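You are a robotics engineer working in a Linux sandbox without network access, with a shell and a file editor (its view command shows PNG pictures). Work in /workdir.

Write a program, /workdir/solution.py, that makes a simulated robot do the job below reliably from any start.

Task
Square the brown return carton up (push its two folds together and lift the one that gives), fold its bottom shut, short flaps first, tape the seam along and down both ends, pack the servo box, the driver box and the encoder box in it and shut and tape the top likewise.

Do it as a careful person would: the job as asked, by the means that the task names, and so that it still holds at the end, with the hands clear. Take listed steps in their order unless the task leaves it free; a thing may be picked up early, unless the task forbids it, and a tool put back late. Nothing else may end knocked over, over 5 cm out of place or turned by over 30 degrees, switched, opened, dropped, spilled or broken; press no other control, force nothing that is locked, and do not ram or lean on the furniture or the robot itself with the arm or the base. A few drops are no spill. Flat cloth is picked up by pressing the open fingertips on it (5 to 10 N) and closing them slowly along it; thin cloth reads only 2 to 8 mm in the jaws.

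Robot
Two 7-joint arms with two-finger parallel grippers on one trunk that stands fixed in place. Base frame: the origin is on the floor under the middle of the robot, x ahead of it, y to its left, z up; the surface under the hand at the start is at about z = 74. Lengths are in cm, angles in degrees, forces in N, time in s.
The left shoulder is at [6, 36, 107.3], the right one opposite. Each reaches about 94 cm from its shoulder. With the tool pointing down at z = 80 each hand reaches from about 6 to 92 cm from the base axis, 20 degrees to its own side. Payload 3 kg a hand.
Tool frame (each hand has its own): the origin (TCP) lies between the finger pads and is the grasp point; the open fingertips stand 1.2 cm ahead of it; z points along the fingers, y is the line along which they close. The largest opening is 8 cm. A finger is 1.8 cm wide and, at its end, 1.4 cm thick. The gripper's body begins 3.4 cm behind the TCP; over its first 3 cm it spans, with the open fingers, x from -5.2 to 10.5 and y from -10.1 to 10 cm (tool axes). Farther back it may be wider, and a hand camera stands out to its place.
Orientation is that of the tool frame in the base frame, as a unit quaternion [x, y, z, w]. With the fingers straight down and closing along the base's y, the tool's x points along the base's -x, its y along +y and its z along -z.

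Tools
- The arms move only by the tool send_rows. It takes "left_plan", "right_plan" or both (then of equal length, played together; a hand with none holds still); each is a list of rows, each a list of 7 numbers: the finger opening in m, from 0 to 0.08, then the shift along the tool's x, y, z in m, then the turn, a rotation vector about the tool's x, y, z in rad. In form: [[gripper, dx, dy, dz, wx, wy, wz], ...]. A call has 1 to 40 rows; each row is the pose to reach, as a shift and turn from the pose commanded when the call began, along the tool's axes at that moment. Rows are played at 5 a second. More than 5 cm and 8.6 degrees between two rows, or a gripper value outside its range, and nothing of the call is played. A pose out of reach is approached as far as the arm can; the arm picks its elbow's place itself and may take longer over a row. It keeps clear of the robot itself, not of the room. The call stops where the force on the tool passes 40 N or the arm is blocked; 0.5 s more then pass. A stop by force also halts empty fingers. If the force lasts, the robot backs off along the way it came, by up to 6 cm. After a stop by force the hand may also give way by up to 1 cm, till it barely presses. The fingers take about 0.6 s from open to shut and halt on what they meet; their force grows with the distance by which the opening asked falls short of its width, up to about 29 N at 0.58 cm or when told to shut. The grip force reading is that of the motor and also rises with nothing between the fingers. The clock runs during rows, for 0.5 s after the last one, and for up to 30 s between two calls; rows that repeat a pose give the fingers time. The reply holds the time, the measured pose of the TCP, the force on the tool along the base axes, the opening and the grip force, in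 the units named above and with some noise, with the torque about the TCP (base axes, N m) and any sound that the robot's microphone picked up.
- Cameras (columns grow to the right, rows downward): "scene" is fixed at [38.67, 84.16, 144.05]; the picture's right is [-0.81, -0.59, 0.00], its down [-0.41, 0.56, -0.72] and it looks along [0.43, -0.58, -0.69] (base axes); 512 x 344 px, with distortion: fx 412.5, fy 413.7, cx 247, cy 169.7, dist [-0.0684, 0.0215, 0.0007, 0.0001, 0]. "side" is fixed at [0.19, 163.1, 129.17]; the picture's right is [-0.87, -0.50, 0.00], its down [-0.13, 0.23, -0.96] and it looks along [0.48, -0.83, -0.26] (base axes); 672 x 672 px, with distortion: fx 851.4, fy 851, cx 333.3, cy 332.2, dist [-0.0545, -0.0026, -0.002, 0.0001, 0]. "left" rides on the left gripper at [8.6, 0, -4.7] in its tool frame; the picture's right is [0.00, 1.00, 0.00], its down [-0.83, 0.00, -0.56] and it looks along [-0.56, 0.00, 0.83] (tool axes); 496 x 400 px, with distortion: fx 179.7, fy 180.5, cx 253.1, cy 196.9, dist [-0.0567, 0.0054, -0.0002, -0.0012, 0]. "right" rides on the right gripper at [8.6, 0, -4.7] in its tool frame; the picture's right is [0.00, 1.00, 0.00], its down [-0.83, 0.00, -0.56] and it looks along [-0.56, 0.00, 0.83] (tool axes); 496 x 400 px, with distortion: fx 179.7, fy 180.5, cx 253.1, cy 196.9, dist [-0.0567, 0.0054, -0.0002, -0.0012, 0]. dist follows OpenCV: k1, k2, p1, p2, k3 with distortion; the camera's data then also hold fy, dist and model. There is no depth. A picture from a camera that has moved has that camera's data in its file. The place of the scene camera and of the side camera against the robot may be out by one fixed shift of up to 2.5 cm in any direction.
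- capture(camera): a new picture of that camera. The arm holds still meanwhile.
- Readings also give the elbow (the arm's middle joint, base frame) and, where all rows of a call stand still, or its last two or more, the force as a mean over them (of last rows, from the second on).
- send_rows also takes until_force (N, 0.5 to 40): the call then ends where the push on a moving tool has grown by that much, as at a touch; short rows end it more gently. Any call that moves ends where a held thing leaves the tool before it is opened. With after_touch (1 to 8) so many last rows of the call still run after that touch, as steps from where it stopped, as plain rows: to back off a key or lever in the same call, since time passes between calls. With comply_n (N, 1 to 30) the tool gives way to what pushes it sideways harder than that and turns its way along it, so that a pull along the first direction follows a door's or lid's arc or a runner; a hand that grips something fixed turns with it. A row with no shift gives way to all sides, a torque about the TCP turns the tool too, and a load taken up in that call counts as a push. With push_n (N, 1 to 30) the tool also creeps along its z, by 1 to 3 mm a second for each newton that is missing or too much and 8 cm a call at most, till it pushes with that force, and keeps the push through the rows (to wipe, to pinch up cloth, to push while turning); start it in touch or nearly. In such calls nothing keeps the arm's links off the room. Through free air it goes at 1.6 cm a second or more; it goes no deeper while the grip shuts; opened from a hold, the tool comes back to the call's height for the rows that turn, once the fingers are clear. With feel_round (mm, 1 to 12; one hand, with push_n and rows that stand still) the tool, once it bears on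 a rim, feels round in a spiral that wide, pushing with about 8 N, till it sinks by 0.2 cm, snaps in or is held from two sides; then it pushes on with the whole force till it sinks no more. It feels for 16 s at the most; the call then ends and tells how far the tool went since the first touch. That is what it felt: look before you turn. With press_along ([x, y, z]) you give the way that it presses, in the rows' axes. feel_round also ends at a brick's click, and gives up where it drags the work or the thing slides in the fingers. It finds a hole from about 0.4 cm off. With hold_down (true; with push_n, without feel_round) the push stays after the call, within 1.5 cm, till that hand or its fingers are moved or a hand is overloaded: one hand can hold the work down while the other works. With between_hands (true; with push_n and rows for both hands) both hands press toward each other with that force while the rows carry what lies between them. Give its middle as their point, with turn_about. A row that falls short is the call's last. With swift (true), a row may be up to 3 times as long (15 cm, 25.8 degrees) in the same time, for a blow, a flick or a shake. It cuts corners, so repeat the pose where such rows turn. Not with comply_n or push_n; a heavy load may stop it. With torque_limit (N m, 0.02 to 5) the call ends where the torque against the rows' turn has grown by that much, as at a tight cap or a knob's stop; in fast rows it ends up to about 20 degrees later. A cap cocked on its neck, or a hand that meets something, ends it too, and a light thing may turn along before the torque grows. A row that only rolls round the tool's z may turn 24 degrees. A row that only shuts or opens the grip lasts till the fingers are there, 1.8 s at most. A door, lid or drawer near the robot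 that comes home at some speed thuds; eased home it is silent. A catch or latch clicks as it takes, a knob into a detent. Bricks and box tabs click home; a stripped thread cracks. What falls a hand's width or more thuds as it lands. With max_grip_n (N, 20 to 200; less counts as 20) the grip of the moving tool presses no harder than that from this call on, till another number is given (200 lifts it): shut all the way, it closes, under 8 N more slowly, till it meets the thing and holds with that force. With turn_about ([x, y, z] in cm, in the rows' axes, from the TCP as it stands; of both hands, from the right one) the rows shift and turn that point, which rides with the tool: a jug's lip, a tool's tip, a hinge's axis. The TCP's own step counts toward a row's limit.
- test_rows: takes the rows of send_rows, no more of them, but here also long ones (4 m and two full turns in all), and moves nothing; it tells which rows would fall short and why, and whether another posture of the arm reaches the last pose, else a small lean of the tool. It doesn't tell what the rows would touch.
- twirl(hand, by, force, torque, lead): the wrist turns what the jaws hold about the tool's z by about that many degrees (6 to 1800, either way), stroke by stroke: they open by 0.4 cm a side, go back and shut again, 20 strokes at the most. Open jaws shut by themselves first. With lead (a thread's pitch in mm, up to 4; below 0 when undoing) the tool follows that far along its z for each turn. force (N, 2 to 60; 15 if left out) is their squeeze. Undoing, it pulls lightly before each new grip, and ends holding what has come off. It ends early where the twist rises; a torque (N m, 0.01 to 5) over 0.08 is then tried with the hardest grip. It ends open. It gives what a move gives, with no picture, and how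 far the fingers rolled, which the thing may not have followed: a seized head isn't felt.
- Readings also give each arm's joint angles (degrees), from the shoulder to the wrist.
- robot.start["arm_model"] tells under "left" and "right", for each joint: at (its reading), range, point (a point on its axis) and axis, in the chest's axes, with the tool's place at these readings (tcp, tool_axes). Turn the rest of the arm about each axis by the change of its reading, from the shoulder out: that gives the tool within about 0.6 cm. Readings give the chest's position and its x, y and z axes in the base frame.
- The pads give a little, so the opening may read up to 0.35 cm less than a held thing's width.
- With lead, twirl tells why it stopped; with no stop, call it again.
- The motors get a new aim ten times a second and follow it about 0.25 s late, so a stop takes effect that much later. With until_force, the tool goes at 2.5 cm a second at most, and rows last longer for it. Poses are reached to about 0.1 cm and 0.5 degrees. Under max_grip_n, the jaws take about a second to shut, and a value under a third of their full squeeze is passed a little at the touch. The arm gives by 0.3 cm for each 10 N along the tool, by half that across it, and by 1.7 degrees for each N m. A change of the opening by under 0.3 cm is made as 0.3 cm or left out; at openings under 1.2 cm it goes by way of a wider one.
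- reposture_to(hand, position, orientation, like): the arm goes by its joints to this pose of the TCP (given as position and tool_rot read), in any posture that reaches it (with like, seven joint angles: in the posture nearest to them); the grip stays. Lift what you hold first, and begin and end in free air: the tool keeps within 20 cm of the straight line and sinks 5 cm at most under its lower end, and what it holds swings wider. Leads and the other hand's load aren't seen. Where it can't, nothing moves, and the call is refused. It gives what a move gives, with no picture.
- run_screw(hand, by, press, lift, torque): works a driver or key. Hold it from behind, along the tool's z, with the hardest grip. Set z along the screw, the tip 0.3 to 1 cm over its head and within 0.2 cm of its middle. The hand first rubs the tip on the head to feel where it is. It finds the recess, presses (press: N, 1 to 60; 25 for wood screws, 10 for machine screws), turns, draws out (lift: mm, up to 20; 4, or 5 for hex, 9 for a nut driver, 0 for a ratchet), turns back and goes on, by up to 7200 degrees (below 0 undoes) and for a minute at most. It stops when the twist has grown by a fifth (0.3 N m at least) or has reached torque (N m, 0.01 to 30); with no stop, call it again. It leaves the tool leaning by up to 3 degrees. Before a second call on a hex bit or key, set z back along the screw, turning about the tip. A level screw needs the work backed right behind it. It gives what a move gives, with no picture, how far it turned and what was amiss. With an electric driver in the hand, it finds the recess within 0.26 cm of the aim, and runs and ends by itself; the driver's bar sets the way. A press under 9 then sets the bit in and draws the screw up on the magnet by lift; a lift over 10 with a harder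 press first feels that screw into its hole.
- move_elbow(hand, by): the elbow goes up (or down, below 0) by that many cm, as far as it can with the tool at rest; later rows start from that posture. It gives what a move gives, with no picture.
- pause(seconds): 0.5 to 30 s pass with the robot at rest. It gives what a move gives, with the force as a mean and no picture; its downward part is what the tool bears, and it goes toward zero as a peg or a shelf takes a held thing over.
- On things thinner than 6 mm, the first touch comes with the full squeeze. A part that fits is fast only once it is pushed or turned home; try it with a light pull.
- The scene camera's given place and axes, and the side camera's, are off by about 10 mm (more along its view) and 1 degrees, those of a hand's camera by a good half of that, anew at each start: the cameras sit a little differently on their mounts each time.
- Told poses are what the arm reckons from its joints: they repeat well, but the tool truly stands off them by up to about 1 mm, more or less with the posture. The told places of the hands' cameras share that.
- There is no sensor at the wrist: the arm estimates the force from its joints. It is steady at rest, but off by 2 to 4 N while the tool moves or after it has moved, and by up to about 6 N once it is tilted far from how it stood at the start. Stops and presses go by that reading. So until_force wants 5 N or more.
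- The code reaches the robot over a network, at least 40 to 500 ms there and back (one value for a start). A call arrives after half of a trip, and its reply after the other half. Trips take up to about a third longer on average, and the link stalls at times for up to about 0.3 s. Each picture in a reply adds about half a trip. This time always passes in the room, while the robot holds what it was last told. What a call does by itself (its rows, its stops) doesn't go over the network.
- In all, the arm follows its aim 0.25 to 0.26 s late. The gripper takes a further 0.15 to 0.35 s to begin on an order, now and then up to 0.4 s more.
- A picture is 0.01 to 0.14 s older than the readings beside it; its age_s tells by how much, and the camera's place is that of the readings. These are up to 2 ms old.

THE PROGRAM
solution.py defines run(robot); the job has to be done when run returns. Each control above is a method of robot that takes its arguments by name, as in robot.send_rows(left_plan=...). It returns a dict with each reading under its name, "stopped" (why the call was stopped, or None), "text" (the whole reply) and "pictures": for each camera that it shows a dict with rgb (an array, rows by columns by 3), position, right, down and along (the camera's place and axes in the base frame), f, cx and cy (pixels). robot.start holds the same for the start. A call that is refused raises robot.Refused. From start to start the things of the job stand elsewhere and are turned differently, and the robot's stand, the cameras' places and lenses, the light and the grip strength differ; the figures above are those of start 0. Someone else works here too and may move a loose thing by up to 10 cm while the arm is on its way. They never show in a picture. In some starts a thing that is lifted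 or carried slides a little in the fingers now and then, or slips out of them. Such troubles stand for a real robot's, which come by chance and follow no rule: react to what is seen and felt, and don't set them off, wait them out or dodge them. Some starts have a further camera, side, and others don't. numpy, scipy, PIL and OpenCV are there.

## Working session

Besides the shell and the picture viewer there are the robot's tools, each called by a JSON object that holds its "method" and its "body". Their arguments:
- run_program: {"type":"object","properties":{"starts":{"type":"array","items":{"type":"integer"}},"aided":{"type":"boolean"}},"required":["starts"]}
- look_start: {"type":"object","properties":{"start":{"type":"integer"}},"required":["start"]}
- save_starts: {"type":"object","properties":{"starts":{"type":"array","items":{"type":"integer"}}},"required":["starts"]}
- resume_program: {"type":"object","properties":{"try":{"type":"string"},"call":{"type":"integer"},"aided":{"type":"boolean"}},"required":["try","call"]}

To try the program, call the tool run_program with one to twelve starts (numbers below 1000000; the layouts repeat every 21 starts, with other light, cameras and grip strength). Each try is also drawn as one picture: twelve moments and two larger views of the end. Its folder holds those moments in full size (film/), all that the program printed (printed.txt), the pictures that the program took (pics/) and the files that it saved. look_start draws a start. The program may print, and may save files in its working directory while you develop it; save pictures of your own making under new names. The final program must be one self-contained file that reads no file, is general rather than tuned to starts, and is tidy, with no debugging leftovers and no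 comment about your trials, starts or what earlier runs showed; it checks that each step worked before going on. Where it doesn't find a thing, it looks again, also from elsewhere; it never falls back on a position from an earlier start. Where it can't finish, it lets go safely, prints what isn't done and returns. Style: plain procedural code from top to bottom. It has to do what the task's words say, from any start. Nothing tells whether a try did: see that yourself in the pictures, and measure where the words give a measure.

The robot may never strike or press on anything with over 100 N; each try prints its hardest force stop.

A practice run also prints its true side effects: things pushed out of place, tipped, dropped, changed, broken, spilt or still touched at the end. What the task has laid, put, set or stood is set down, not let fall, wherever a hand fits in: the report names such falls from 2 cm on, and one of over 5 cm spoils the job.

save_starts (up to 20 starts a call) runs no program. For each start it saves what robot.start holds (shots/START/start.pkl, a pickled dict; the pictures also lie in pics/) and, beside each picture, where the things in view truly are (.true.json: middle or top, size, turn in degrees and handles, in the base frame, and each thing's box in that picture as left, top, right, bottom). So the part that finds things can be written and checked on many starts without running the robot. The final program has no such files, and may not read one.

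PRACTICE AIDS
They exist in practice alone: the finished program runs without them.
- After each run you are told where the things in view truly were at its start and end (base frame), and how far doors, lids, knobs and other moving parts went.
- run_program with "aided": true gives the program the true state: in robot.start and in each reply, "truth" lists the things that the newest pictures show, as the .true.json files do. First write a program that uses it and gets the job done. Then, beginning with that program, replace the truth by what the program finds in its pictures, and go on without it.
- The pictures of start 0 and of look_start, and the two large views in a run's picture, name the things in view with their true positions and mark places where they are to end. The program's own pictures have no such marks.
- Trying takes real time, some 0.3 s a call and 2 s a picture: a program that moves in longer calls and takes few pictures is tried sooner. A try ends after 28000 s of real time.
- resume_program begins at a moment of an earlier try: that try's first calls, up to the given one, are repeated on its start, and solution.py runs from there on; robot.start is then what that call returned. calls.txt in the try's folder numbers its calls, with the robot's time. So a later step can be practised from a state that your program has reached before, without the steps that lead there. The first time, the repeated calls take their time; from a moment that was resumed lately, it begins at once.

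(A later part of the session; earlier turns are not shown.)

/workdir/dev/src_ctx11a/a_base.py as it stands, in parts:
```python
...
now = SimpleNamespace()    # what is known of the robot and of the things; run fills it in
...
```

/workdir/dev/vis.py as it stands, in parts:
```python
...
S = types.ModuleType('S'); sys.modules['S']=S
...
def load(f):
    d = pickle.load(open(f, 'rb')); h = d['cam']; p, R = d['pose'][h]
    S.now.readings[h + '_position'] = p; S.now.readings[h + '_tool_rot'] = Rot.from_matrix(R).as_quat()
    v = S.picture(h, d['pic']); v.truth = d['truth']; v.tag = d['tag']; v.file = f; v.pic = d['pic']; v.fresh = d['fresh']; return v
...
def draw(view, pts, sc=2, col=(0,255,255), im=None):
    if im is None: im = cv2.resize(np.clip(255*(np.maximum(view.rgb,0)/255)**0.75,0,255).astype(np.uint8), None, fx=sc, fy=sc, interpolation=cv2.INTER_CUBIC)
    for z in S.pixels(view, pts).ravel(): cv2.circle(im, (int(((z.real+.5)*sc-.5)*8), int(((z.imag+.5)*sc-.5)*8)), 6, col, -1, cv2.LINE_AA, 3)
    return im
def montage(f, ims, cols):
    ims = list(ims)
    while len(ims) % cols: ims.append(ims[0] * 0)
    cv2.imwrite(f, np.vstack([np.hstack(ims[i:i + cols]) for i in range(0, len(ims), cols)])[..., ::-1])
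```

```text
truly, at the end (base frame, cm): brown return carton middle [75.4, 17.9, 78.7], turned -93.0 degrees; servo box middle [69.0, 24.4, 76.8], turned -3.0 degrees; brown return carton inside top [68.3, 18.2, 74.8], turned -93.0 degrees; driver box middle [68.6, 11.7, 76.2], turned 177.0 degrees; encoder box middle [69.0, 17.5, 76.2], turned 178.0 degrees; brown return carton left top flap middle [68.7, 24.5, 82.9], turned to 89.8 degrees (shut 90.0, open 0.0); brown return carton left wall middle [68.7, 28.1, 78.7], turned to 87.3 degrees (shut 90.0, open 0.0); brown return carton back top flap middle [64.6, 17.8, 83.3], turned to 90.1 degrees (shut 90.0, open 0.0); brown return carton front top flap middle [71.9, 18.1, 83.3], turned to 90.2 degrees (shut 90.0, open 0.0); brown return carton right top flap middle [67.8, 11.3, 82.9], turned to 89.8 degrees (shut 90.0, open 0.0); brown return carton back wall middle [61.1, 17.9, 78.7], turned to 92.7 degrees (shut 90.0, open 0.0); brown return carton right wall middle [67.8, 7.8, 78.7], turned to 87.3 degrees (shut 90.0, open 0.0); brown return carton left bottom flap middle [68.7, 24.5, 74.5], turned to 89.7 degrees (shut 90.0, open 0.0); brown return carton back bottom flap middle [64.6, 17.8, 74.2], turned to 90.0 degrees (shut 90.0, open 0.0); red tape gun middle [83.3, -5.3, 76.9], turned -2.0 degrees; brown return carton front bottom flap middle [71.9, 18.1, 74.2], turned to 90.0 degrees (shut 90.0, open 0.0)
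truly, parts that move: brown return carton back wall turns from 90 (shut) to 0 (open) degrees: 178 at the start, 45 to 178 on the way, 92.7 at the end; brown return carton right bottom flap turns from 90 (shut) to 0 (open) degrees: -0 at the start, -0 to 156.5 on the way, 89.7 at the end; brown return carton back bottom flap turns from 90 (shut) to 0 (open) degrees: 0 at the start, 0 to 90.5 on the way, 90 at the end; brown return carton back top flap turns from 90 (shut) to 0 (open) degrees: 0 at the start, -103.6 to 90.2 on the way, 90.1 at the end; brown return carton front bottom flap turns from 90 (shut) to 0 (open) degrees: 0 at the start, 0 to 90.4 on the way, 90 at the end; brown return carton front top flap turns from 90 (shut) to 0 (open) degrees: 0 at the start, -99.2 to 90.2 on the way, 90.2 at the end; brown return carton left wall turns from 90 (shut) to 0 (open) degrees: 2 at the start, 2 to 135 on the way, 87.3 at the end; brown return carton left bottom flap turns from 90 (shut) to 0 (open) degrees: 0 at the start, 0 to 159.2 on the way, 89.7 at the end
While 8: 543 the tape does not cover the seam and both ends
While 11: 643 the left hand fell short of its place
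DONE

start 162: the program ran to its end; ended at 1191 s after 436 calls; force stops 0; side effects: none; picture: runs/091_start162/film.png
truly, at the start (base frame, cm): brown return carton middle [72.3, 36.0, 74.2], turned -90.0 degrees; servo box middle [62.4, 60.4, 76.1], turned -167.0 degrees; brown return carton inside top [68.3, 36.0, 81.3], turned -90.0 degrees; driver box middle [81.2, 57.5, 75.5], turned 130.0 degrees; encoder box middle [63.4, -12.8, 75.7], turned -80.0 degrees; brown return carton left bottom flap middle [64.5, 39.0, 74.8], turned to 0.0 degrees (shut 90.0, open 0.0); brown return carton front bottom flap middle [64.2, 36.0, 74.2], turned to 0.0 degrees (shut 90.0, open 0.0); red tape gun middle [75.2, 2.4, 76.9], turned 2.0 degrees; brown return carton right bottom flap middle [64.5, 19.0, 74.4], turned to -0.0 degrees (shut 90.0, open 0.0); brown return carton back bottom flap middle [64.2, 22.0, 75.1], turned to 0.0 degrees (shut 90.0, open 0.0); brown return carton left wall middle [72.3, 39.0, 74.8], turned to 2.0 degrees (shut 90.0, open 0.0); brown return carton back wall middle [72.3, 22.0, 75.1], turned to 178.0 degrees (shut 90.0, open 0.0)
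truly, at the end (base frame, cm): brown return carton middle [70.7, 24.0, 78.7], turned -93.0 degrees; servo box middle [64.4, 30.6, 76.8], turned -3.0 degrees; brown return carton inside top [63.5, 24.3, 74.8], turned -93.0 degrees; driver box middle [63.6, 17.9, 76.2], turned -4.0 degrees; encoder box middle [63.8, 23.7, 76.2], turned -3.0 degrees; brown return carton left top flap middle [63.9, 30.8, 82.9], turned to 90.0 degrees (shut 90.0, open 0.0); brown return carton left wall middle [64.0, 34.3, 78.7], turned to 88.8 degrees (shut 90.0, open 0.0); brown return carton back top flap middle [59.9, 24.2, 83.3], turned to 90.3 degrees (shut 90.0, open 0.0); brown return carton front top flap middle [67.1, 24.1, 83.3], turned to 90.3 degrees (shut 90.0, open 0.0); brown return carton back wall middle [56.3, 24.4, 78.7], turned to 91.2 degrees (shut 90.0, open 0.0); brown return carton left bottom flap middle [63.9, 30.8, 74.5], turned to 89.7 degrees (shut 90.0, open 0.0); brown return carton right top flap middle [63.1, 17.6, 82.9], turned to 90.0 degrees (shut 90.0, open 0.0); brown return carton back bottom flap middle [59.9, 24.2, 74.2], turned to 90.0 degrees (shut 90.0, open 0.0); brown return carton front bottom flap middle [67.1, 24.1, 74.2], turned to 90.0 degrees (shut 90.0, open 0.0); red tape gun middle [75.3, 2.3, 76.9], turned 2.0 degrees; brown return carton right wall middle [63.0, 14.0, 78.7], turned to 88.8 degrees (shut 90.0, open 0.0)
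truly, parts that move: brown return carton left bottom flap turns from 90 (shut) to 0 (open) degrees: 0 at the start, 0 to 158.9 on the way, 89.7 at the end; brown return carton front bottom flap turns from 90 (shut) to 0 (open) degrees: 0 at the start, 0 to 90.5 on the way, 90 at the end; brown return carton right bottom flap turns from 90 (shut) to 0 (open) degrees: -0 at the start, -0 to 153.6 on the way, 89.7 at the end; brown return carton back bottom flap turns from 90 (shut) to 0 (open) degrees: 0 at the start, 0 to 90.5 on the way, 90 at the end; brown return carton left wall turns from 90 (shut) to 0 (open) degrees: 2 at the start, 2 to 135 on the way, 88.8 at the end; brown return carton back wall turns from 90 (shut) to 0 (open) degrees: 178 at the start, 45 to 178 on the way, 91.2 at the end; brown return carton left top flap turns from 90 (shut) to 0 (open) degrees: 0 at the start, -138 to 122.8 on the way, 90 at the end; brown return carton front top flap turns from 90 (shut) to 0 (open) degrees: 0 at the start, -97.3 to 90.3 on the way, 90.3 at the end
DONE

start 163: the program ran to its end; ended at 540 s after 196 calls; force stops 0; side effects: none; picture: runs/091_start163/film.png
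truly, at the start (base frame, cm): brown return carton middle [75.5, 30.0, 74.2], turned -121.0 degrees; servo box middle [69.2, 50.2, 76.1], turned -92.0 degrees; brown return carton inside top [72.2, 32.1, 81.3], turned -121.0 degrees; driver box middle [85.0, 48.6, 75.5], turned -164.0 degrees; encoder box middle [64.6, -15.6, 75.7], turned -53.0 degrees; brown return carton right bottom flap middle [60.1, 19.5, 74.4], turned to -0.0 degrees (shut 90.0, open 0.0); brown return carton back bottom flap middle [61.3, 22.3, 75.1], turned to 0.0 degrees (shut 90.0, open 0.0); brown return carton right wall middle [66.7, 15.5, 74.4], turned to 2.0 degrees (shut 90.0, open 0.0); brown return carton front bottom flap middle [68.6, 34.3, 74.2], turned to 0.0 degrees (shut 90.0, open 0.0); brown return carton back wall middle [68.2, 18.1, 75.1], turned to 178.0 degrees (shut 90.0, open 0.0); brown return carton left bottom flap middle [70.5, 36.6, 74.8], turned to 0.0 degrees (shut 90.0, open 0.0); brown return carton right top flap middle [73.3, 11.5, 74.4], turned to -0.0 degrees (shut 90.0, open 0.0); red tape gun middle [76.6, 0.0, 76.9], turned 3.0 degrees; brown return carton back top flap middle [75.2, 13.8, 75.1], turned to 0.0 degrees (shut 90.0, open 0.0)
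truly, at the end (base frame, cm): brown return carton middle [64.6, -9.1, 85.6], turned -9.0 degrees; servo box middle [62.3, 58.1, 76.1], turned 0.0 degrees; brown return carton inside top [65.8, -2.1, 89.6], turned -9.0 degrees; driver box middle [85.0, 48.6, 75.5], turned -164.0 degrees; encoder box middle [60.4, -18.5, 75.7], turned -180.0 degrees; brown return carton back bottom flap middle [66.8, 2.4, 92.6], turned to 47.6 degrees (shut 90.0, open 0.0); brown return carton front bottom flap middle [65.1, -6.5, 92.6], turned to 48.5 degrees (shut 90.0, open 0.0); brown return carton left bottom flap middle [59.3, -1.0, 89.3], turned to 97.6 degrees (shut 90.0, open 0.0); brown return carton right bottom flap middle [72.5, -3.1, 89.6], turned to 93.4 degrees (shut 90.0, open 0.0); brown return carton back wall middle [67.2, 5.0, 85.6], turned to 91.0 degrees (shut 90.0, open 0.0); brown return carton left wall middle [55.9, -0.4, 85.6], turned to 89.0 degrees (shut 90.0, open 0.0); brown return carton right wall middle [76.0, -3.7, 85.6], turned to 89.0 degrees (shut 90.0, open 0.0); brown return carton back top flap middle [67.2, 5.0, 77.5], turned to 0.0 degrees (shut 90.0, open 0.0); brown return carton left top flap middle [55.9, -0.4, 77.9], turned to 0.0 degrees (shut 90.0, open 0.0); brown return carton front top flap middle [64.6, -9.1, 77.5], turned to 0.7 degrees (shut 90.0, open 0.0); brown return carton right top flap middle [75.9, -3.7, 77.9], turned to 1.5 degrees (shut 90.0, open 0.0)
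truly, parts that move: brown return carton right bottom flap turns from 90 (shut) to 0 (open) degrees: -0 at the start, -0 to 155.1 on the way, 93.4 at the end; brown return carton back bottom flap turns from 90 (shut) to 0 (open) degrees: 0 at the start, 0 to 83.9 on the way, 47.6 at the end; brown return carton right wall turns from 90 (shut) to 0 (open) degrees: 2 at the start, 2 to 135 on the way, 89 at the end; brown return carton front bottom flap turns from 90 (shut) to 0 (open) degrees: 0 at the start, 0 to 83.9 on the way, 48.5 at the end; brown return carton back wall turns from 90 (shut) to 0 (open) degrees: 178 at the start, 45 to 178 on the way, 91 at the end; brown return carton left bottom flap turns from 90 (shut) to 0 (open) degrees: 0 at the start, 0 to 161.9 on the way, 97.6 at the end; brown return carton right top flap turns from 90 (shut) to 0 (open) degrees: -0 at the start, -0 to 1.6 on the way, 1.5 at the end; brown return carton back top flap turns from 90 (shut) to 0 (open) degrees: 0 at the start, -3.1 to 3.1 on the way, 0 at the end
While 8: 178 the tape did not unroll
While 8: 184 stopped in row 32 (left hand): the arm was blocked (hand on the other 
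While 8: 188 stopped in row 31 (left hand): the arm was blocked (hand on the other 
While 8: 192 stopped in row 32 (left hand): the arm was blocked (hand on the other 
END 8 RuntimeError('the left hand fell short of its place')

start 164: the program ran to its end; ended at 1116 s after 433 calls; force stops 0; side effects: none; picture: runs/091_start164/film.png
truly, at the start (base frame, cm): brown return carton middle [70.8, 38.4, 74.2], turned -112.0 degrees; servo box middle [61.6, 70.7, 76.1], turned 102.0 degrees; brown return carton inside top [67.1, 39.9, 81.3], turned -112.0 degrees; driver box middle [83.3, 67.5, 75.5], turned 32.0 degrees; encoder box middle [63.0, -22.4, 75.7], turned -22.0 degrees; brown return carton right bottom flap middle [57.3, 25.5, 74.4], turned to -0.0 degrees (shut 90.0, open 0.0); brown return carton right wall middle [64.5, 22.6, 74.4], turned to 2.0 degrees (shut 90.0, open 0.0); brown return carton back bottom flap middle [58.1, 28.4, 75.1], turned to 0.0 degrees (shut 90.0, open 0.0); red tape gun middle [74.4, 5.4, 76.9], turned 3.0 degrees; brown return carton back wall middle [65.6, 25.4, 75.1], turned to 178.0 degrees (shut 90.0, open 0.0); brown return carton left bottom flap middle [64.7, 44.1, 74.8], turned to 0.0 degrees (shut 90.0, open 0.0); brown return carton front bottom flap middle [63.2, 41.4, 74.2], turned to 0.0 degrees (shut 90.0, open 0.0); brown return carton back top flap middle [73.2, 22.4, 75.1], turned to 0.0 degrees (shut 90.0, open 0.0)
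truly, at the end (base frame, cm): brown return carton middle [70.7, 27.1, 78.7], turned -93.0 degrees; servo box middle [64.4, 33.9, 76.8], turned -3.0 degrees; brown return carton inside top [63.6, 27.5, 74.8], turned -93.0 degrees; driver box middle [63.8, 20.9, 76.2], turned -3.0 degrees; encoder box middle [64.2, 26.9, 76.1], turned 176.0 degrees; brown return carton left top flap middle [64.0, 33.8, 82.9], turned to 90.0 degrees (shut 90.0, open 0.0); brown return carton left wall middle [64.0, 37.4, 78.7], turned to 87.7 degrees (shut 90.0, open 0.0); brown return carton back top flap middle [59.9, 27.1, 83.3], turned to 90.3 degrees (shut 90.0, open 0.0); brown return carton front top flap middle [67.2, 27.3, 83.3], turned to 90.3 degrees (shut 90.0, open 0.0); brown return carton back wall middle [56.4, 27.3, 78.7], turned to 92.3 degrees (shut 90.0, open 0.0); brown return carton left bottom flap middle [64.0, 33.8, 74.5], turned to 89.7 degrees (shut 90.0, open 0.0); brown return carton right top flap middle [63.1, 20.6, 82.9], turned to 90.0 degrees (shut 90.0, open 0.0); brown return carton back bottom flap middle [59.9, 27.1, 74.2], turned to 90.0 degrees (shut 90.0, open 0.0); brown return carton front bottom flap middle [67.2, 27.3, 74.2], turned to 90.0 degrees (shut 90.0, open 0.0); brown return carton right wall middle [63.1, 17.0, 78.7], turned to 87.7 degrees (shut 90.0, open 0.0); brown return carton right bottom flap middle [63.1, 20.6, 74.5], turned to 89.7 degrees (shut 90.0, open 0.0)
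truly, parts that move: brown return carton right bottom flap turns from 90 (shut) to 0 (open) degrees: -0 at the start, -0 to 155.7 on the way, 89.7 at the end; brown return carton right wall turns from 90 (shut) to 0 (open) degrees: 2 at the start, 2 to 135 on the way, 87.7 at the end; brown return carton back bottom flap turns from 90 (shut) to 0 (open) degrees: 0 at the start, 0 to 90.5 on the way, 90 at the end; brown return carton back wall turns from 90 (shut) to 0 (open) degrees: 178 at the start, 45 to 178 on the way, 92.3 at the end; brown return carton left bottom flap turns from 90 (shut) to 0 (open) degrees: 0 at the start, 0 to 161.1 on the way, 89.7 at the end; brown return carton front bottom flap turns from 90 (shut) to 0 (open) degrees: 0 at the start, 0 to 90.6 on the way, 90 at the end; brown return carton back top flap turns from 90 (shut) to 0 (open) degrees: 0 at the start, -105.4 to 90.3 on the way, 90.3 at the end; brown return carton left wall turns from 90 (shut) to 0 (open) degrees: 2 at the start, 2 to 135 on the way, 87.7 at the end
While 12: 244 the servo box has been moved
DONE

start 165: the program ran to its end; ended at 1143 s after 435 calls; force stops 0; side effects: none; picture: runs/091_start165/film.png
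truly, at the start (base frame, cm): brown return carton middle [72.3, 36.0, 74.2], turned -90.0 degrees; servo box middle [71.1, 73.2, 76.1], turned -125.0 degrees; brown return carton inside top [68.3, 36.0, 81.3], turned -90.0 degrees; driver box middle [70.1, 57.4, 75.5], turned 20.0 degrees; encoder box middle [64.6, -15.7, 75.7], turned -48.0 degrees; red tape gun middle [75.2, 2.4, 76.9], turned 2.0 degrees; brown return carton right bottom flap middle [64.5, 19.0, 74.4], turned to -0.0 degrees (shut 90.0, open 0.0); brown return carton back bottom flap middle [64.2, 22.0, 75.1], turned to 0.0 degrees (shut 90.0, open 0.0); brown return carton back wall middle [72.3, 22.0, 75.1], turned to 178.0 degrees (shut 90.0, open 0.0); brown return carton back top flap middle [80.4, 22.0, 75.1], turned to 0.0 degrees (shut 90.0, open 0.0); brown return carton left bottom flap middle [64.5, 39.0, 74.8], turned to 0.0 degrees (shut 90.0, open 0.0); brown return carton front bottom flap middle [64.2, 36.0, 74.2], turned to 0.0 degrees (shut 90.0, open 0.0)
truly, at the end (base frame, cm): brown return carton middle [70.5, 24.3, 78.7], turned -92.0 degrees; servo box middle [63.8, 30.9, 76.8], turned 178.0 degrees; brown return carton inside top [63.3, 24.5, 74.8], turned -92.0 degrees; driver box middle [63.2, 18.4, 76.2], turned 176.0 degrees; encoder box middle [63.2, 23.8, 76.2], turned -3.0 degrees; brown return carton left top flap middle [63.6, 31.1, 82.9], turned to 90.0 degrees (shut 90.0, open 0.0); brown return carton left wall middle [63.7, 34.7, 78.7], turned to 89.7 degrees (shut 90.0, open 0.0); brown return carton back top flap middle [59.7, 24.6, 83.3], turned to 90.3 degrees (shut 90.0, open 0.0); brown return carton front top flap middle [66.9, 24.4, 83.3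], turned to 90.3 degrees (shut 90.0, open 0.0); brown return carton back wall middle [56.1, 24.8, 78.7], turned to 90.3 degrees (shut 90.0, open 0.0); brown return carton left bottom flap middle [63.6, 31.1, 74.5], turned to 89.7 degrees (shut 90.0, open 0.0); brown return carton right top flap middle [63.0, 17.9, 82.9], turned to 90.0 degrees (shut 90.0, open 0.0); brown return carton back bottom flap middle [59.7, 24.6, 74.2], turned to 90.0 degrees (shut 90.0, open 0.0); brown return carton front bottom flap middle [66.9, 24.4, 74.2], turned to 90.0 degrees (shut 90.0, open 0.0); red tape gun middle [75.2, 2.4, 76.9], turned 0.0 degrees; brown return carton right wall middle [62.9, 14.3, 78.7], turned to 89.7 degrees (shut 90.0, open 0.0)
truly, parts that move: brown return carton right bottom flap turns from 90 (shut) to 0 (open) degrees: -0 at the start, -0 to 155.4 on the way, 89.7 at the end; brown return carton back bottom flap turns from 90 (shut) to 0 (open) degrees: 0 at the start, 0 to 90.9 on the way, 90 at the end; brown return carton back wall turns from 90 (shut) to 0 (open) degrees: 178 at the start, 45 to 178 on the way, 90.3 at the end; brown return carton back top flap turns from 90 (shut) to 0 (open) degrees: 0 at the start, -102.4 to 90.4 on the way, 90.3 at the end; brown return carton left bottom flap turns from 90 (shut) to 0 (open) degrees: 0 at the start, 0 to 159.6 on the way, 89.7 at the end; brown return carton front bottom flap turns from 90 (shut) to 0 (open) degrees: 0 at the start, 0 to 90.9 on the way, 90 at the end; brown return carton left wall turns from 90 (shut) to 0 (open) degrees: 2 at the start, 2 to 135 on the way, 89.7 at the end; brown return carton left top flap turns from 90 (shut) to 0 (open) degrees: 0 at the start, -137.1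 to 122.8 on the way, 90 at the end
DONE

start 166: the program ran to its end; ended at 1249 s after 442 calls; force stops 0; side effects: none; picture: runs/091_start166/film.png
truly, at the start (base frame, cm): brown return carton middle [65.7, 34.3, 74.2], turned -72.0 degrees; servo box middle [61.9, 66.1, 76.1], turned -133.0 degrees; brown return carton inside top [62.0, 33.1, 81.3], turned -72.0 degrees; driver box middle [83.2, 45.6, 75.5], turned -131.0 degrees; encoder box middle [65.7, -16.8, 75.7], turned 45.0 degrees; red tape gun middle [71.7, 1.5, 76.9], turned -1.0 degrees; brown return carton right bottom flap middle [63.6, 15.8, 74.4], turned to -0.0 degrees (shut 90.0, open 0.0); brown return carton left bottom flap middle [57.4, 34.8, 74.8], turned to 0.0 degrees (shut 90.0, open 0.0); brown return carton back bottom flap middle [62.3, 18.5, 75.1], turned to 0.0 degrees (shut 90.0, open 0.0); brown return carton front bottom flap middle [58.0, 31.8, 74.2], turned to 0.0 degrees (shut 90.0, open 0.0); brown return carton left wall middle [64.8, 37.2, 74.8], turned to 2.0 degrees (shut 90.0, open 0.0); brown return carton right wall middle [71.0, 18.2, 74.4], turned to 2.0 degrees (shut 90.0, open 0.0); brown return carton back wall middle [70.1, 21.0, 75.1], turned to 178.0 degrees (shut 90.0, open 0.0); brown return carton left top flap middle [72.2, 39.6, 74.8], turned to 0.0 degrees (shut 90.0, open 0.0); brown return carton front top flap middle [73.5, 36.9, 74.2], turned to 0.0 degrees (shut 90.0, open 0.0)
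truly, at the end (base frame, cm): brown return carton middle [70.7, 23.1, 78.7], turned -93.0 degrees; servo box middle [64.3, 29.6, 76.8], turned 178.0 degrees; brown return carton inside top [63.5, 23.5, 74.8], turned -93.0 degrees; driver box middle [63.6, 17.2, 76.2], turned 176.0 degrees; encoder box middle [63.8, 22.6, 76.2], turned 177.0 degrees; brown return carton left top flap middle [63.9, 29.8, 82.9], turned to 90.0 degrees (shut 90.0, open 0.0); brown return carton left wall middle [64.0, 33.4, 78.7], turned to 87.9 degrees (shut 90.0, open 0.0); brown return carton back top flap middle [59.8, 23.2, 83.3], turned to 90.3 degrees (shut 90.0, open 0.0); brown return carton front top flap middle [67.1, 23.3, 83.3], turned to 90.3 degrees (shut 90.0, open 0.0); brown return carton back wall middle [56.3, 23.4, 78.7], turned to 92.1 degrees (shut 90.0, open 0.0); brown return carton left bottom flap middle [63.9, 29.8, 74.5], turned to 89.7 degrees (shut 90.0, open 0.0); brown return carton right top flap middle [63.0, 16.6, 82.9], turned to 90.0 degrees (shut 90.0, open 0.0); brown return carton back bottom flap middle [59.8, 23.2, 74.2], turned to 90.0 degrees (shut 90.0, open 0.0); red tape gun middle [71.8, 1.5, 76.9], turned -1.0 degrees; brown return carton front bottom flap middle [67.1, 23.3, 74.2], turned to 90.0 degrees (shut 90.0, open 0.0); brown return carton right wall middle [63.0, 13.1, 78.7], turned to 87.9 degrees (shut 90.0, open 0.0)
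truly, parts that move: brown return carton right bottom flap turns from 90 (shut) to 0 (open) degrees: -0 at the start, -0 to 157.7 on the way, 89.7 at the end; brown return carton left bottom flap turns from 90 (shut) to 0 (open) degrees: 0 at the start, 0 to 154.2 on the way, 89.7 at the end; brown return carton back bottom flap turns from 90 (shut) to 0 (open) degrees: 0 at the start, 0 to 90.5 on the way, 90 at the end; brown return carton front bottom flap turns from 90 (shut) to 0 (open) degrees: 0 at the start, 0 to 90.5 on the way, 90 at the end; brown return carton left wall turns from 90 (shut) to 0 (open) degrees: 2 at the start, 2 to 135 on the way, 87.9 at the end; brown return carton right wall turns from 90 (shut) to 0 (open) degrees: 2 at the start, 2 to 135 on the way, 87.9 at the end; brown return carton back wall turns from 90 (shut) to 0 (open) degrees: 178 at the start, 45 to 178 on the way, 92.1 at the end; brown return carton left top flap turns from 90 (shut) to 0 (open) degrees: 0 at the start, -137.6 to 122.9 on the way, 90 at the end
While 12: 260 the servo box has been moved
DONE

start 167: the program ran to its end; ended at 1140 s after 448 calls; force stops 0; side effects: none; picture: runs/091_start167/film.png
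truly, at the start (base frame, cm): brown return carton middle [76.1, 34.1, 74.2], turned 141.0 degrees; servo box middle [76.7, 67.6, 76.1], turned 133.0 degrees; brown return carton inside top [78.6, 37.2, 81.3], turned 141.0 degrees; driver box middle [62.9, 64.1, 75.5], turned -41.0 degrees; encoder box middle [61.4, -13.4, 75.7], turned -143.0 degrees; brown return carton right top flap middle [58.0, 38.8, 74.4], turned to -0.0 degrees (shut 90.0, open 0.0); brown return carton right wall middle [62.9, 44.8, 74.4], turned to 2.0 degrees (shut 90.0, open 0.0); brown return carton back top flap middle [60.1, 36.6, 75.1], turned to 0.0 degrees (shut 90.0, open 0.0); brown return carton back wall middle [65.3, 42.9, 75.1], turned to 178.0 degrees (shut 90.0, open 0.0); brown return carton right bottom flap middle [67.8, 50.8, 74.4], turned to -0.0 degrees (shut 90.0, open 0.0); brown return carton back bottom flap middle [70.4, 49.2, 75.1], turned to 0.0 degrees (shut 90.0, open 0.0); red tape gun middle [76.4, 7.3, 76.9], turned 22.0 degrees; brown return carton front top flap middle [71.0, 27.8, 74.2], turned to 0.0 degrees (shut 90.0, open 0.0); brown return carton left top flap middle [73.6, 26.2, 74.8], turned to 0.0 degrees (shut 90.0, open 0.0)
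truly, at the end (base frame, cm): brown return carton middle [70.6, 29.0, 78.7], turned -93.0 degrees; servo box middle [64.0, 35.8, 76.8], turned 177.0 degrees; brown return carton inside top [63.5, 29.3, 74.8], turned -93.0 degrees; driver box middle [63.6, 23.1, 76.2], turned 176.0 degrees; encoder box middle [63.8, 28.5, 76.2], turned -3.0 degrees; brown return carton left top flap middle [63.8, 35.9, 82.9], turned to 90.0 degrees (shut 90.0, open 0.0); brown return carton back top flap middle [59.8, 29.4, 83.3], turned to 90.2 degrees (shut 90.0, open 0.0); brown return carton left wall middle [63.9, 39.5, 78.7], turned to 89.5 degrees (shut 90.0, open 0.0); brown return carton front top flap middle [67.1, 29.2, 83.3], turned to 90.3 degrees (shut 90.0, open 0.0); brown return carton back wall middle [56.3, 29.6, 78.7], turned to 90.5 degrees (shut 90.0, open 0.0); brown return carton right top flap middle [63.1, 22.7, 82.9], turned to 90.0 degrees (shut 90.0, open 0.0); brown return carton left bottom flap middle [63.8, 35.9, 74.5], turned to 89.7 degrees (shut 90.0, open 0.0); brown return carton back bottom flap middle [59.8, 29.4, 74.2], turned to 90.0 degrees (shut 90.0, open 0.0); brown return carton front bottom flap middle [67.1, 29.2, 74.2], turned to 90.0 degrees (shut 90.0, open 0.0); brown return carton right wall middle [62.9, 19.1, 78.7], turned to 89.5 degrees (shut 90.0, open 0.0)
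truly, parts that move: brown return carton right top flap turns from 90 (shut) to 0 (open) degrees: -0 at the start, -136.4 to 126.7 on the way, 90 at the end; brown return carton right wall turns from 90 (shut) to 0 (open) degrees: 2 at the start, 2 to 135 on the way, 89.5 at the end; brown return carton back top flap turns from 90 (shut) to 0 (open) degrees: 0 at the start, -104.2 to 90.2 on the way, 90.2 at the end; brown return carton back wall turns from 90 (shut) to 0 (open) degrees: 178 at the start, 45 to 178 on the way, 90.5 at the end; brown return carton right bottom flap turns from 90 (shut) to 0 (open) degrees: -0 at the start, -0 to 158.7 on the way, 89.7 at the end; brown return carton back bottom flap turns from 90 (shut) to 0 (open) degrees: 0 at the start, 0 to 90.6 on the way, 90 at the end; brown return carton front top flap turns from 90 (shut) to 0 (open) degrees: 0 at the start, -99.7 to 90.3 on the way, 90.3 at the end; brown return carton left top flap turns from 90 (shut) to 0 (open) degrees: 0 at the start, -136.9 to 122.8 on the way, 90 at the end
DONE
```

```bash
cd /workdir; dev/sm 091; grep -c "limit?" runs/091*/log.txt | tr '\n' ' '; grep -h ">>" runs/091*/log.txt | cut -c1-130 | sed 's/[0-9.]\+/N/g' | sort | uniq -c
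```

```text
091_start156 17 t=1087  slide 0.3 slides 5 grip 42.7
091_start157 17 t=1163  slide 0.3 slides 4 grip 33.3
  T@1 call 30: 1 30 stopped in row 6 (left hand): the held thing left the tool; the commanded pose is now the measure
091_start158 17 t=1128 bot36 slide 0.4 slides 6 grip 30.8
  E@8   carton bottom [63.28 20.58] 113 sh-0 s0.36 [] err [-1.03 -0.64] -10.1 true [98, 92, 90, 90]
  E@14   found inside driver box [ 62.5   9.  170.5] s0.83 err [ 0.01 -0.03] -4.5
091_start159 17 t=1210  slide 1.0 slides 4 grip 41.1
  T@12 call 266: 12 266 stopped in row 4 (left hand): the held thing left the tool; the commanded pose is now the measu
  T@16 call 448: 16 448 stopped in row 5 (right hand): the held thing left the tool; the commanded pose is now the meas
091_start160 17 t=1153 penc59 slide 0.2 slides 4 grip 27.0
091_start161 17 t=2067 bot18 seam17 slide 0.3 slides 20 grip 39.3
  E@8   carton bottom [68.96 20.27] 113 sh-3 s0.48 [] err [-0.38 -0.11] -6.0 true [96, 94, 90, 90]
  E@8   carton bottom [66.12 21.16] 107 sh-1 s0.20 [] err [-3.04 -0.19] -20.9 true [96, 94, 90, 90]
  E@8   carton bottom [66.15 20.61] 107 sh-5 s0.23 [] err [-2.99 -0.73] -20.0 true [96, 94, 90, 90]
  T@8 call 543: 8 543 the tape does not cover the seam and both ends
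  E@8   carton bottom [70.36 22.52] 108 sh-2 s0.18 [] err [1.32 0.66] -23.3 true [96, 94, 90, 90]
  T@11 call 643: 11 643 the left hand fell short of its place
091_start162 17 t=1191 bot50 slide 0.4 slides 4 grip 36.4
  E@5   carton open [63.85 15.21] 92 sh-15 s0.62 [] err [ 0.01 -0.75] 0.2
091_start163 8 t=358  slide 5.0 slides 1 grip 24.3
  T@8 call 178: 8 178 the tape did not unroll
  T@8 call 184: 8 184 stopped in row 32 (left hand): the arm was blocked (hand on the other arm); the commanded pose i
  T@8 call 188: 8 188 stopped in row 31 (left hand): the arm was blocked (hand on the other arm); the commanded pose i
  T@8 call 192: 8 192 stopped in row 32 (left hand): the arm was blocked (hand on the other arm); the commanded pose i
  T@8 call 196: 8 196 the left hand fell short of its place
  CRASH   File "solution.py", line 1794, in step |     if DEV.tries >= TRIES: raise RuntimeError(str(e)) |                            ^^^^^^^^^^^^^^^^^^^^^^^^^^ | RuntimeError: the left hand fell short of its place | 
  CRASH   File "solution.py", line 1794, in step |     if DEV.tries >= TRIES: raise RuntimeError(str(e)) |                            ^^^^^^^^^^^^^^^^^^^^^^^^^^ | RuntimeError: the left hand fell short of its place | 
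091_start164 17 t=1116 bot51 pser8 slide 0.4 slides 4 grip 40.9
  T@12 call 243: 12 244 the servo box has been moved
  E@13   found inside driver box [ 63.2   9.4 175.3] s0.87 err [0.09 0.67] -0.7
091_start165 17 t=1143 penc51 bot51 slide 0.9 slides 5 grip 24.4
091_start166 17 t=1249 pser23 slide 0.3 slides 4 grip 43.6
  T@12 call 259: 12 260 the servo box has been moved
091_start167 17 t=1140  slide 0.3 slides 4 grip 32.0
runs/091_start156/log.txt:2 runs/091_start157/log.txt:2 runs/091_start158/log.txt:2 runs/091_start159/log.txt:2 runs/091_start160/log.txt:1 runs/091_start161/log.txt:5 runs/091_start162/log.txt:2 runs/091_start163/log.txt:0 runs/091_start164/log.txt:2 runs/091_start165/log.txt:2 runs/091_start166/log.txt:6 runs/091_start167/log.txt:2       1    >> left hand out of reach, approached as far as the arm can: row N (row N: the arm is stretched; short by N cm and N degree
      1    >> left hand out of reach, approached as far as the arm can: row N (row N: the arm would meet the other arm; short by N cm 
```

```bash
cd /workdir; W=190 dev/lg 2000 091_start163 | sed -n '/#### 8/,$p' | grep -v "^  File\|^    " | head -90
```

```text
#### 8 folding its bottom shut t=358
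146 look_down:652 R78.8,-11.1,96.6 F-0,-2,-1 |   
148 look_down:652 R77.3,-8.6,96.2 F2,-1,0 | bt=2  
   found tape gun [80.64 -7.42] -0 s0.92 err [0.14 0.08] -0.3
150 pick_up:810 R76.5,-9.2,82.0 F0,-1,2 o5.08 |   
152 pick_up:813 L52.6,31.8,110.4 F1,1,-1 q-22,-22,21 R76.4,-9.3,77.0 F1,-0,3 o5.08 |   
153 pick_up:815 R76.4,-9.2,77.0 F-0,-0,4 o2.20 | sw16.5,-0.2  
   grip right 23.9
154 take_gun:1033 R76.4,-9.3,79.4 F0,-1,-4 o2.20 | sw17.1,-0.2  
155 wait_with_gun:1403 L52.6,31.8,110.4 F1,1,-0 q-22,-22,21 R76.3,-9.2,83.5 F-3,-2,-6 o2.20 q27,47,-6 | sw18.3,-0.2  
156 place_elbow:226 L52.6,31.7,110.4 F1,-1,0 q-22,-22,21 R76.1,-9.1,83.4 F-1,-1,-1 o0.00 q5,49,19 | sw16.8,-1.3  stopped (right hand): the held thing left the tool; the commanded pose is now
157 wait_with_gun:1405 L52.6,31.8,110.4 F2,0,-0 q-22,-22,21 R83.0,-22.3,83.5 F-1,-2,1 o0.00 q-12,57,29 | sw16.4,-3.7  
158 press_flaps:1434 L64.3,26.7,97.2 F3,-2,2 q-17,15,21 | bt=2 sw16.5,-3.7  
159 press_on:1423 L64.5,26.7,92.3 F1,-2,15 q-17,20,21 | C56.9,18.7,85.6_y-90_t90 bb=79 fb=82  
160 slide_carton:1465 L58.0,-0.7,92.2 F-2,4,10 q92,35,-54 | C64.6,-9.9,85.6_y-13_t90 bb=83 bt=-3 fb=84 ft=9 lw=92 sw16.5,-2.7  
161 lift_off:1439 L58.0,-0.6,97.7 F2,-0,0 q100,31,-63 | C64.7,-9.3,85.6_y-10_t90 bb=46 fb=48 lw=89 rt=2 sw16.5,-2.9  
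162 carton_views:739 L73.3,10.7,109.8 F2,-2,-1 q35,38,-30 |   
164 carton_views:739 L53.7,7.2,110.0 F1,-1,1 q67,-9,-35 |   
   carton bottom [66.1 -2.1] 170 sh-1 s0.68 [89 89 47 49] err [0.08 0.14] 0.4 true [98, 93, 46, 48]
166 press_flaps:1434 L58.6,-0.8,97.1 F2,-0,1 q72,18,-37 |   
167 press_on:1423 L58.6,-0.9,92.3 F-1,-1,14 q69,24,-34 | bb=82 fb=82  
168 run_tape:1518 R77.4,-3.5,113.9 F-2,-0,2 o0.00 q-32,49,71 | C64.7,-9.3,85.6_y-9_t90 fb=83  
169 roll:1492 R79.3,-4.3,102.8 F-2,-0,4 o0.00 q-28,59,65 |   
170 roll:1492 R77.8,-4.1,102.8 F-1,-0,1 o0.00 q-30,58,67 |   
171 roll:1492 R76.5,-3.8,106.5 F-3,1,-2 o0.00 q-32,54,69 |   
172 roll:1492 R77.3,-4.0,102.8 F-1,-1,2 o0.00 q-31,58,67 |   
173 roll:1492 R76.2,-3.8,106.4 F-3,1,1 o0.00 q-32,54,69 |   
174 roll:1492 R77.6,-2.9,102.9 F-2,1,2 o0.00 q-29,59,67 |   
175 roll:1492 R76.3,-2.6,106.4 F-3,-0,-0 o0.00 q-31,54,69 |   
176 roll:1492 R77.2,-5.2,102.8 F-5,1,0 o0.00 q-33,58,68 |   
177 roll:1492 R76.0,-5.0,106.4 F-4,-1,-0 o0.00 q-35,53,70 |   
178 roll:1492 R78.5,-5.4,106.4 F-4,1,1 o0.00 q-31,54,66 |   
TROUBLE 8 178 the tape did not unroll
179 rest:236 L57.8,46.1,105.6 F1,-2,3 q55,-6,-65 | C64.6,-9.1,85.6_y-9_t90 bb=48 fb=48 sw100.5,-5.0  
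180 place_elbow:226 L58.0,46.0,106.0 F2,-2,2 R78.5,-5.4,106.3 F-3,-1,1 o0.00 q-31,54,66 | sw100.5,-4.9  
181 back_off:1592 |   
   grip right 16.2
182 rest:236 R56.0,-18.0,106.0 F3,-1,1 q-47,-5,65 |   
183 place_elbow:226 L58.0,46.0,106.0 F2,-2,2 R56.0,-18.0,106.0 F-1,-1,-0 |   
184 carton_views:735 L54.1,11.6,109.8 F-1,-1,1 R63.0,0.5,108.8 F1,2,-0 q-2,47,62 |   stopped in row 32 (left hand): the arm was blocked (hand on the other arm); the commanded pose is now the
TROUBLE 8 184 stopped in row 32 (left hand): the arm was blocked (hand on the other arm); the commanded pose is now the measured one
185 rest:236 L57.9,46.0,106.2 F2,-1,2 |   
186 rest:236 R56.1,-18.0,106.0 F1,0,1 q-22,-3,42 |   
187 place_elbow:226 L57.9,46.0,106.2 F3,-3,2 R56.0,-18.0,106.0 F-1,1,2 |   
188 carton_views:735 L54.2,11.8,109.5 F1,0,0 R62.9,0.2,108.8 F-1,-1,-0 q-2,46,60 |   stopped in row 31 (left hand): the arm was blocked (hand on the other arm); the commanded pose is now the
TROUBLE 8 188 stopped in row 31 (left hand): the arm was blocked (hand on the other arm); the commanded pose is now the measured one
189 rest:236 L58.0,46.1,106.2 F1,-1,0 |   
190 rest:236 R56.0,-18.0,106.0 F0,-1,-1 q-21,-3,40 |   
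191 place_elbow:226 L58.0,46.0,106.2 F2,-2,0 R56.0,-18.0,105.9 F1,-1,1 |   
192 carton_views:735 L54.0,11.5,109.8 F1,-1,1 R63.2,0.6,108.9 F-0,1,0 q0,46,59 |   stopped in row 32 (left hand): the arm was blocked (hand on the other arm); the commanded pose is now the m
TROUBLE 8 192 stopped in row 32 (left hand): the arm was blocked (hand on the other arm); the commanded pose is now the measured one
193 rest:236 L57.9,46.0,106.2 F-1,-1,2 |   
194 rest:236 R56.0,-18.1,106.0 F2,1,-1 q-20,-3,40 |   
195 place_elbow:226 L57.9,46.0,106.3 F1,-1,1 R56.0,-18.0,106.0 F0,-0,-1 |   
196 carton_views:735 L53.8,11.1,109.9 F-14,14,8 R63.5,1.2,108.8 F15,-14,-7 q3,49,59 |   
   >> left hand out of reach, approached as far as the arm can: row 31 (row 31: the arm would meet the other arm; short by 1.2 cm and 1.0 degrees)
TROUBLE 8 196 the left hand fell short of its place
Traceback (most recent call last):
<run_path>.Trouble: the left hand fell short of its place

During handling of the above exception, another exception occurred:

Traceback (most recent call last):
RuntimeError: the left hand fell short of its place
```

```bash
cd /workdir; W=170 dev/lg 2000 091_start161 | sed -n '/#### 8/,/#### 9/p' | grep -E "slide_c|carton bot|tape |TROUBLE|run_tape:1518|limit|>>" | head -80; grep -h -B1 "limit?" runs/091_start1{56,57,66}/log.txt | cut -c1-120
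```

```text
   found tape gun [86.38 -7.7 ] -1 s0.81 err [-0.02 -0.1 ] -0.6
144 slide_carton:1465 L60.3,-0.6,92.1 F-0,3,10 q88,36,-51 | C66.7,-10.0,85.2_y-12_t88 bb=81 bt=-3 ft=19 lw=92  
   carton bottom [68.22 -1.62] 175 sh1 s0.62 [84 89 41 48] err [0.19 0.15] -0.3 true [96, 94, 44, 48]
152 run_tape:1518 R79.8,-2.1,113.9 F-2,2,-2 o2.18 q-10,37,39 | bb=82 fb=82 sw16.4,0.1  
   carton bottom [68.42 -1.46] 177 sh-1 s0.58 [] err [-0.19  0.19] 0.2 true [96, 94, 90, 90]
190 slide_carton:1465 L68.6,20.9,91.7 F2,-8,18 q-50,55,67 | C63.2,16.9,85.5_y-61_t89 bt=8 ft=14 sw17.7,0.2  
   carton bottom [68.96 20.27] 113 sh-3 s0.48 [] err [-0.38 -0.11] -6.0 true [96, 94, 90, 90]
201 slide_carton:1465 L68.7,26.4,91.8 F2,2,12 q-16,28,21 | C63.6,17.8,85.4_y-73_t89 bt=5 ft=14 sw17.7,0.2  
   carton bottom [70.21 19.53] 107 sh2 s0.51 [] err [-0.16  0.16] -0.5 true [96, 94, 90, 90]
   found tape gun [86.4  -7.69] -0 s0.83 err [-0.   -0.19] -0.3
   tape 53 55 58 47 38 32 23 72 69 77 73 80 76 74
   found tape gun [86.41 -7.67] -0 s0.85 err [ 0.01 -0.17] -0.2
241 slide_carton:1465 L60.3,-0.4,91.6 F-1,6,12 q85,36,-48 | C64.2,-9.3,85.0_y-22_t86 bt=2 ft=26  
   carton bottom [66.93 -2.95] 158 sh1 s0.54 [] err [0.02 0.22] -0.1 true [96, 94, 90, 90]
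253 slide_carton:1465 L60.4,-0.6,91.8 F2,3,15 q78,31,-42 | C66.1,-9.3,85.5_y-13_t89 bt=4 ft=18 sw16.7,0.2  
   carton bottom [67.94 -2.14] 167 sh1 s0.51 [] err [0.21 0.2 ] -0.6 true [96, 94, 90, 90]
264 run_tape:1518 R79.0,-4.5,113.8 F-0,2,-4 o2.18 q-12,33,38 | sw17.0,0.1  
   carton bottom [68.54 -1.97] 172 sh1 s0.51 [] err [0.1  0.26] 0.1 true [96, 94, 90, 90]
301 slide_carton:1465 L68.4,21.0,91.7 F4,-7,15 q-51,56,68 | C63.6,17.1,85.5_y-51_t90 bt=11 ft=14  
   carton bottom [66.12 21.16] 107 sh-1 s0.20 [] err [-3.04 -0.19] -20.9 true [96, 94, 90, 90]
   carton bottom [69.03 21.39] 127 sh2 s0.53 [] err [-0.14  0.04] -0.9 true [96, 94, 90, 90]
317 slide_carton:1465 L68.7,26.3,91.6 F4,3,13 | C64.3,18.2,85.2_y-73_t88 bt=5 ft=19 sw17.7,0.2  
   carton bottom [70.69 19.99] 107 sh2 s0.50 [] err [-0.08  0.22] -0.0 true [96, 94, 90, 90]
   found tape gun [86.42 -7.68] -0 s0.84 err [ 0.02 -0.08] -0.4
   tape 50 58 51 43 34 28 17 72 73 74 79 75 76 73
   found tape gun [86.43 -7.69] -0 s0.87 err [ 0.03 -0.09] -0.4
356 slide_carton:1465 L60.3,-0.4,91.6 F0,7,14 q85,36,-48 | C61.6,-9.8,84.9_y-33_t86 bt=3 ft=26  
   carton bottom [65.58 -4.09] 147 sh2 s0.56 [] err [0.08 0.17] -0.2 true [96, 94, 90, 90]
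368 slide_carton:1465 L60.3,-0.5,91.7 F0,4,16 q86,36,-49 | C64.9,-9.6,85.3_y-19_t87 bt=4 ft=24 sw17.0,-0.1  
   carton bottom [66.98 -2.97] 160 sh0 s0.55 [] err [0.12 0.05] -1.3 true [96, 94, 90, 90]
379 slide_carton:1465 L60.2,-0.6,91.7 F1,3,15 q78,31,-42 | C66.2,-9.3,85.4_y-11_t89 ft=17 sw17.6,-0.0  
   carton bottom [67.91 -2.07] 169 sh1 s0.52 [] err [0.1  0.25] -0.0 true [96, 94, 90, 90]
390 run_tape:1518 R79.0,-4.0,113.9 F1,2,-5 o2.18 q-11,34,38 | sw17.1,-0.0  
   carton bottom [68.38 -2.11] 172 sh1 s0.53 [] err [0.14 0.22] -0.4 true [96, 94, 90, 90]
427 slide_carton:1465 L68.5,20.9,91.6 F3,-6,14 q-51,56,68 | C63.5,17.1,85.4_y-53_t89 bt=11 ft=16  
   carton bottom [66.15 20.61] 107 sh-5 s0.23 [] err [-2.99 -0.73] -20.0 true [96, 94, 90, 90]
   carton bottom [68.94 21.34] 126 sh1 s0.50 [] err [-0.2  -0.01] -1.0 true [96, 94, 90, 90]
443 slide_carton:1465 L68.7,26.3,91.7 F2,0,14 | C64.0,18.2,85.2_y-74_t88 bt=6 ft=19 sw17.6,0.0  
   carton bottom [70.48 19.78] 106 sh3 s0.46 [] err [-0.12  0.13] 0.0 true [96, 94, 90, 90]
   found tape gun [86.3  -7.71] -1 s0.83 err [-0.   -0.11] -0.6
   tape 47 54 59 49 40 31 23 72 72 75 76 79 73 72
   found tape gun [86.29 -7.69] -1 s0.82 err [-0.01 -0.09] -0.6
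482 slide_carton:1465 L60.4,-0.5,91.6 F-1,4,12 q85,36,-48 | C62.2,-9.8,84.9_y-30_t86 bt=2 ft=26 sw16.4,0.1  
   carton bottom [65.86 -3.76] 150 sh4 s0.54 [] err [0.17 0.19] -0.0 true [96, 94, 90, 90]
494 slide_carton:1465 L60.3,-0.4,91.7 F-1,3,15 q84,35,-48 | C64.9,-9.7,85.3_y-18_t87 ft=24  
   carton bottom [67.18 -2.83] 161 sh-0 s0.56 [] err [0.04 0.14] -1.2 true [96, 94, 90, 90]
506 slide_carton:1465 L60.4,-0.6,91.8 F1,2,18 q76,30,-40 | C66.4,-9.3,85.6_y-11_t89 bt=5 ft=17  
   carton bottom [67.74 -2.08] 169 sh1 s0.53 [] err [0.26 0.21] -0.6 true [96, 94, 90, 90]
517 run_tape:1518 R78.8,-3.8,114.0 F2,1,-3 o2.18 q-11,33,38 | sw17.2,0.1  
TROUBLE 8 543 the tape does not cover the seam and both ends
   carton bottom [68.33 -2.06] 174 sh1 s0.53 [] err [0.14 0.23] -0.2 true [96, 94, 90, 90]
   carton bottom [68.33 -2.06] 174 sh1 s0.53 [] err [0.14 0.23] -0.2 true [96, 94, 90, 90]
   carton bottom [68.33 -2.06] 174 sh1 s0.53 [] err [0.14 0.23] -0.2 true [96, 94, 90, 90]
557 slide_carton:1465 L68.5,21.1,91.6 F1,-4,16 q-52,57,68 | C63.7,17.1,85.3_y-49_t89 bt=12 ft=18  
   carton bottom [70.36 22.52] 108 sh-2 s0.18 [] err [1.32 0.66] -23.3 true [96, 94, 90, 90]
   carton bottom [69.18 21.75] 131 sh0 s0.52 [] err [ 0.14 -0.1 ] 0.3 true [96, 94, 90, 90]
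572 slide_carton:1465 L68.7,26.4,91.7 F4,2,9 | C64.3,18.6,85.2_y-71_t88 bt=6 ft=19 sw18.4,0.1  
   carton bottom [70.74 20.62] 109 sh3 s0.48 [] err [-0.16  0.1 ] -0.1 true [96, 94, 90, 90]
584 slide_carton:1465 L68.7,26.4,91.7 F1,2,13 | C62.8,18.3,85.2_y-83_t88 bt=5 ft=19 sw18.5,0.1  
   carton bottom [69.43 18.81] 97 sh2 s0.51 [] err [-0.13  0.18] 0.3 true [96, 94, 90, 90]
   found tape gun [86.44 -7.67] -1 s0.84 err [-0.06 -0.17] -0.5
   tape 53 62 66 66 63 56 50 75 75 74 75 76 73 72
330 fold_long_flaps_in_turn:1314 L67.4,15.5,91.5 F0,-0,4 R47.9,16.1,85.5 F-1,2,1 |   
   limit? right [59.2, 33.6, -4.6, 109.0, -72.0, 33.7, 118.2]
331 fold_long_flaps_in_turn:1315 L67.4,15.5,84.0 F-0,1,6 | lt=94 rt=93  
   limit? right [59.1, 33.5, -4.5, 109.1, -71.9, 33.7, 118.1]
--
355 fold_long_flaps_in_turn:1314 L67.5,14.0,91.5 F-0,0,-0 R47.9,14.5,85.3 F2,-0,3 |   
   limit? right [63.7, 32.5, -10.8, 111.8, -70.9, 30.3, 119.0]
356 fold_long_flaps_in_turn:1315 L67.6,14.0,84.0 F-1,0,3 | lt=95 rt=94  
   limit? right [63.6, 32.5, -10.7, 111.9, -70.9, 30.3, 118.8]
--
347 fold_long_flaps_in_turn:1314 L67.2,14.2,91.4 F0,-2,-1 q-3,30,26 R47.4,14.7,85.1 F-2,-3,-1 |   
   limit? right [66.9, 33.0, -13.4, 111.8, -68.5, 30.3, 118.8]
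348 fold_long_flaps_in_turn:1315 L67.2,14.1,84.0 F1,-2,2 q-1,38,23 | lt=94 rt=94  
   limit? right [66.8, 33.0, -13.4, 111.9, -68.5, 30.3, 118.7]
349 fold_long_flaps_in_turn:1316 R59.5,14.2,85.3 F-3,-1,6 q73,47,-32 | C69.9,14.3,78.7_y-92_t90 bt=86 lt=93 [servo_63.5,
   limit? right [73.0, 47.2, -32.0, 97.8, -67.1, 21.5, 118.7]
350 fold_long_flaps_in_turn:1317 L67.2,14.2,87.4 F0,-1,-2 q-3,34,25 | bt=87 lt=89 rt=90  
   limit? right [73.0, 47.3, -31.9, 97.8, -67.1, 21.6, 118.8]
351 fold_long_flaps_in_turn:1318 L78.2,13.7,86.2 F1,-0,-1 q2,49,21 |   
   limit? right [73.1, 47.2, -32.0, 97.9, -67.2, 21.5, 118.8]
352 fold_long_flaps_in_turn:1319 L66.0,14.1,85.3 F-1,1,6 q-1,46,26 | C69.8,14.3,78.7_y-92_t90 ft=83 [servo_63.4,20.7,76.
   limit? right [73.0, 47.2, -32.0, 97.9, -67.2, 21.5, 118.8]
```

```bash
cd /workdir; cat > /tmp/t.py <<'E'
exec(open('/workdir/dev/vis.py').read())
fs=sorted(glob.glob('runs/091_start161/look_*_seam_*.pkl')); print(fs)
ims=[]
for f in fs[2:4]+fs[6:8]:
    d=pickle.load(open(f,'rb')); S.now.mount.update(d['mount']); v=load(f); ims.append(draw(v,np.zeros((1,3)),sc=1.3))
montage('view/a.png',ims,2)
E
python3 /tmp/t.py
```

```text
['runs/091_start161/look_050_seam_left.pkl', 'runs/091_start161/look_051_seam_right.pkl', 'runs/091_start161/look_069_seam_left.pkl', 'runs/091_start161/look_070_seam_right.pkl', 'runs/091_start161/look_090_seam_left.pkl', 'runs/091_start161/look_091_seam_right.pkl', 'runs/091_start161/look_113_seam_left.pkl', 'runs/091_start161/look_114_seam_right.pkl', 'runs/091_start161/look_164_seam_left.pkl', 'runs/091_start161/look_165_seam_right.pkl']
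```

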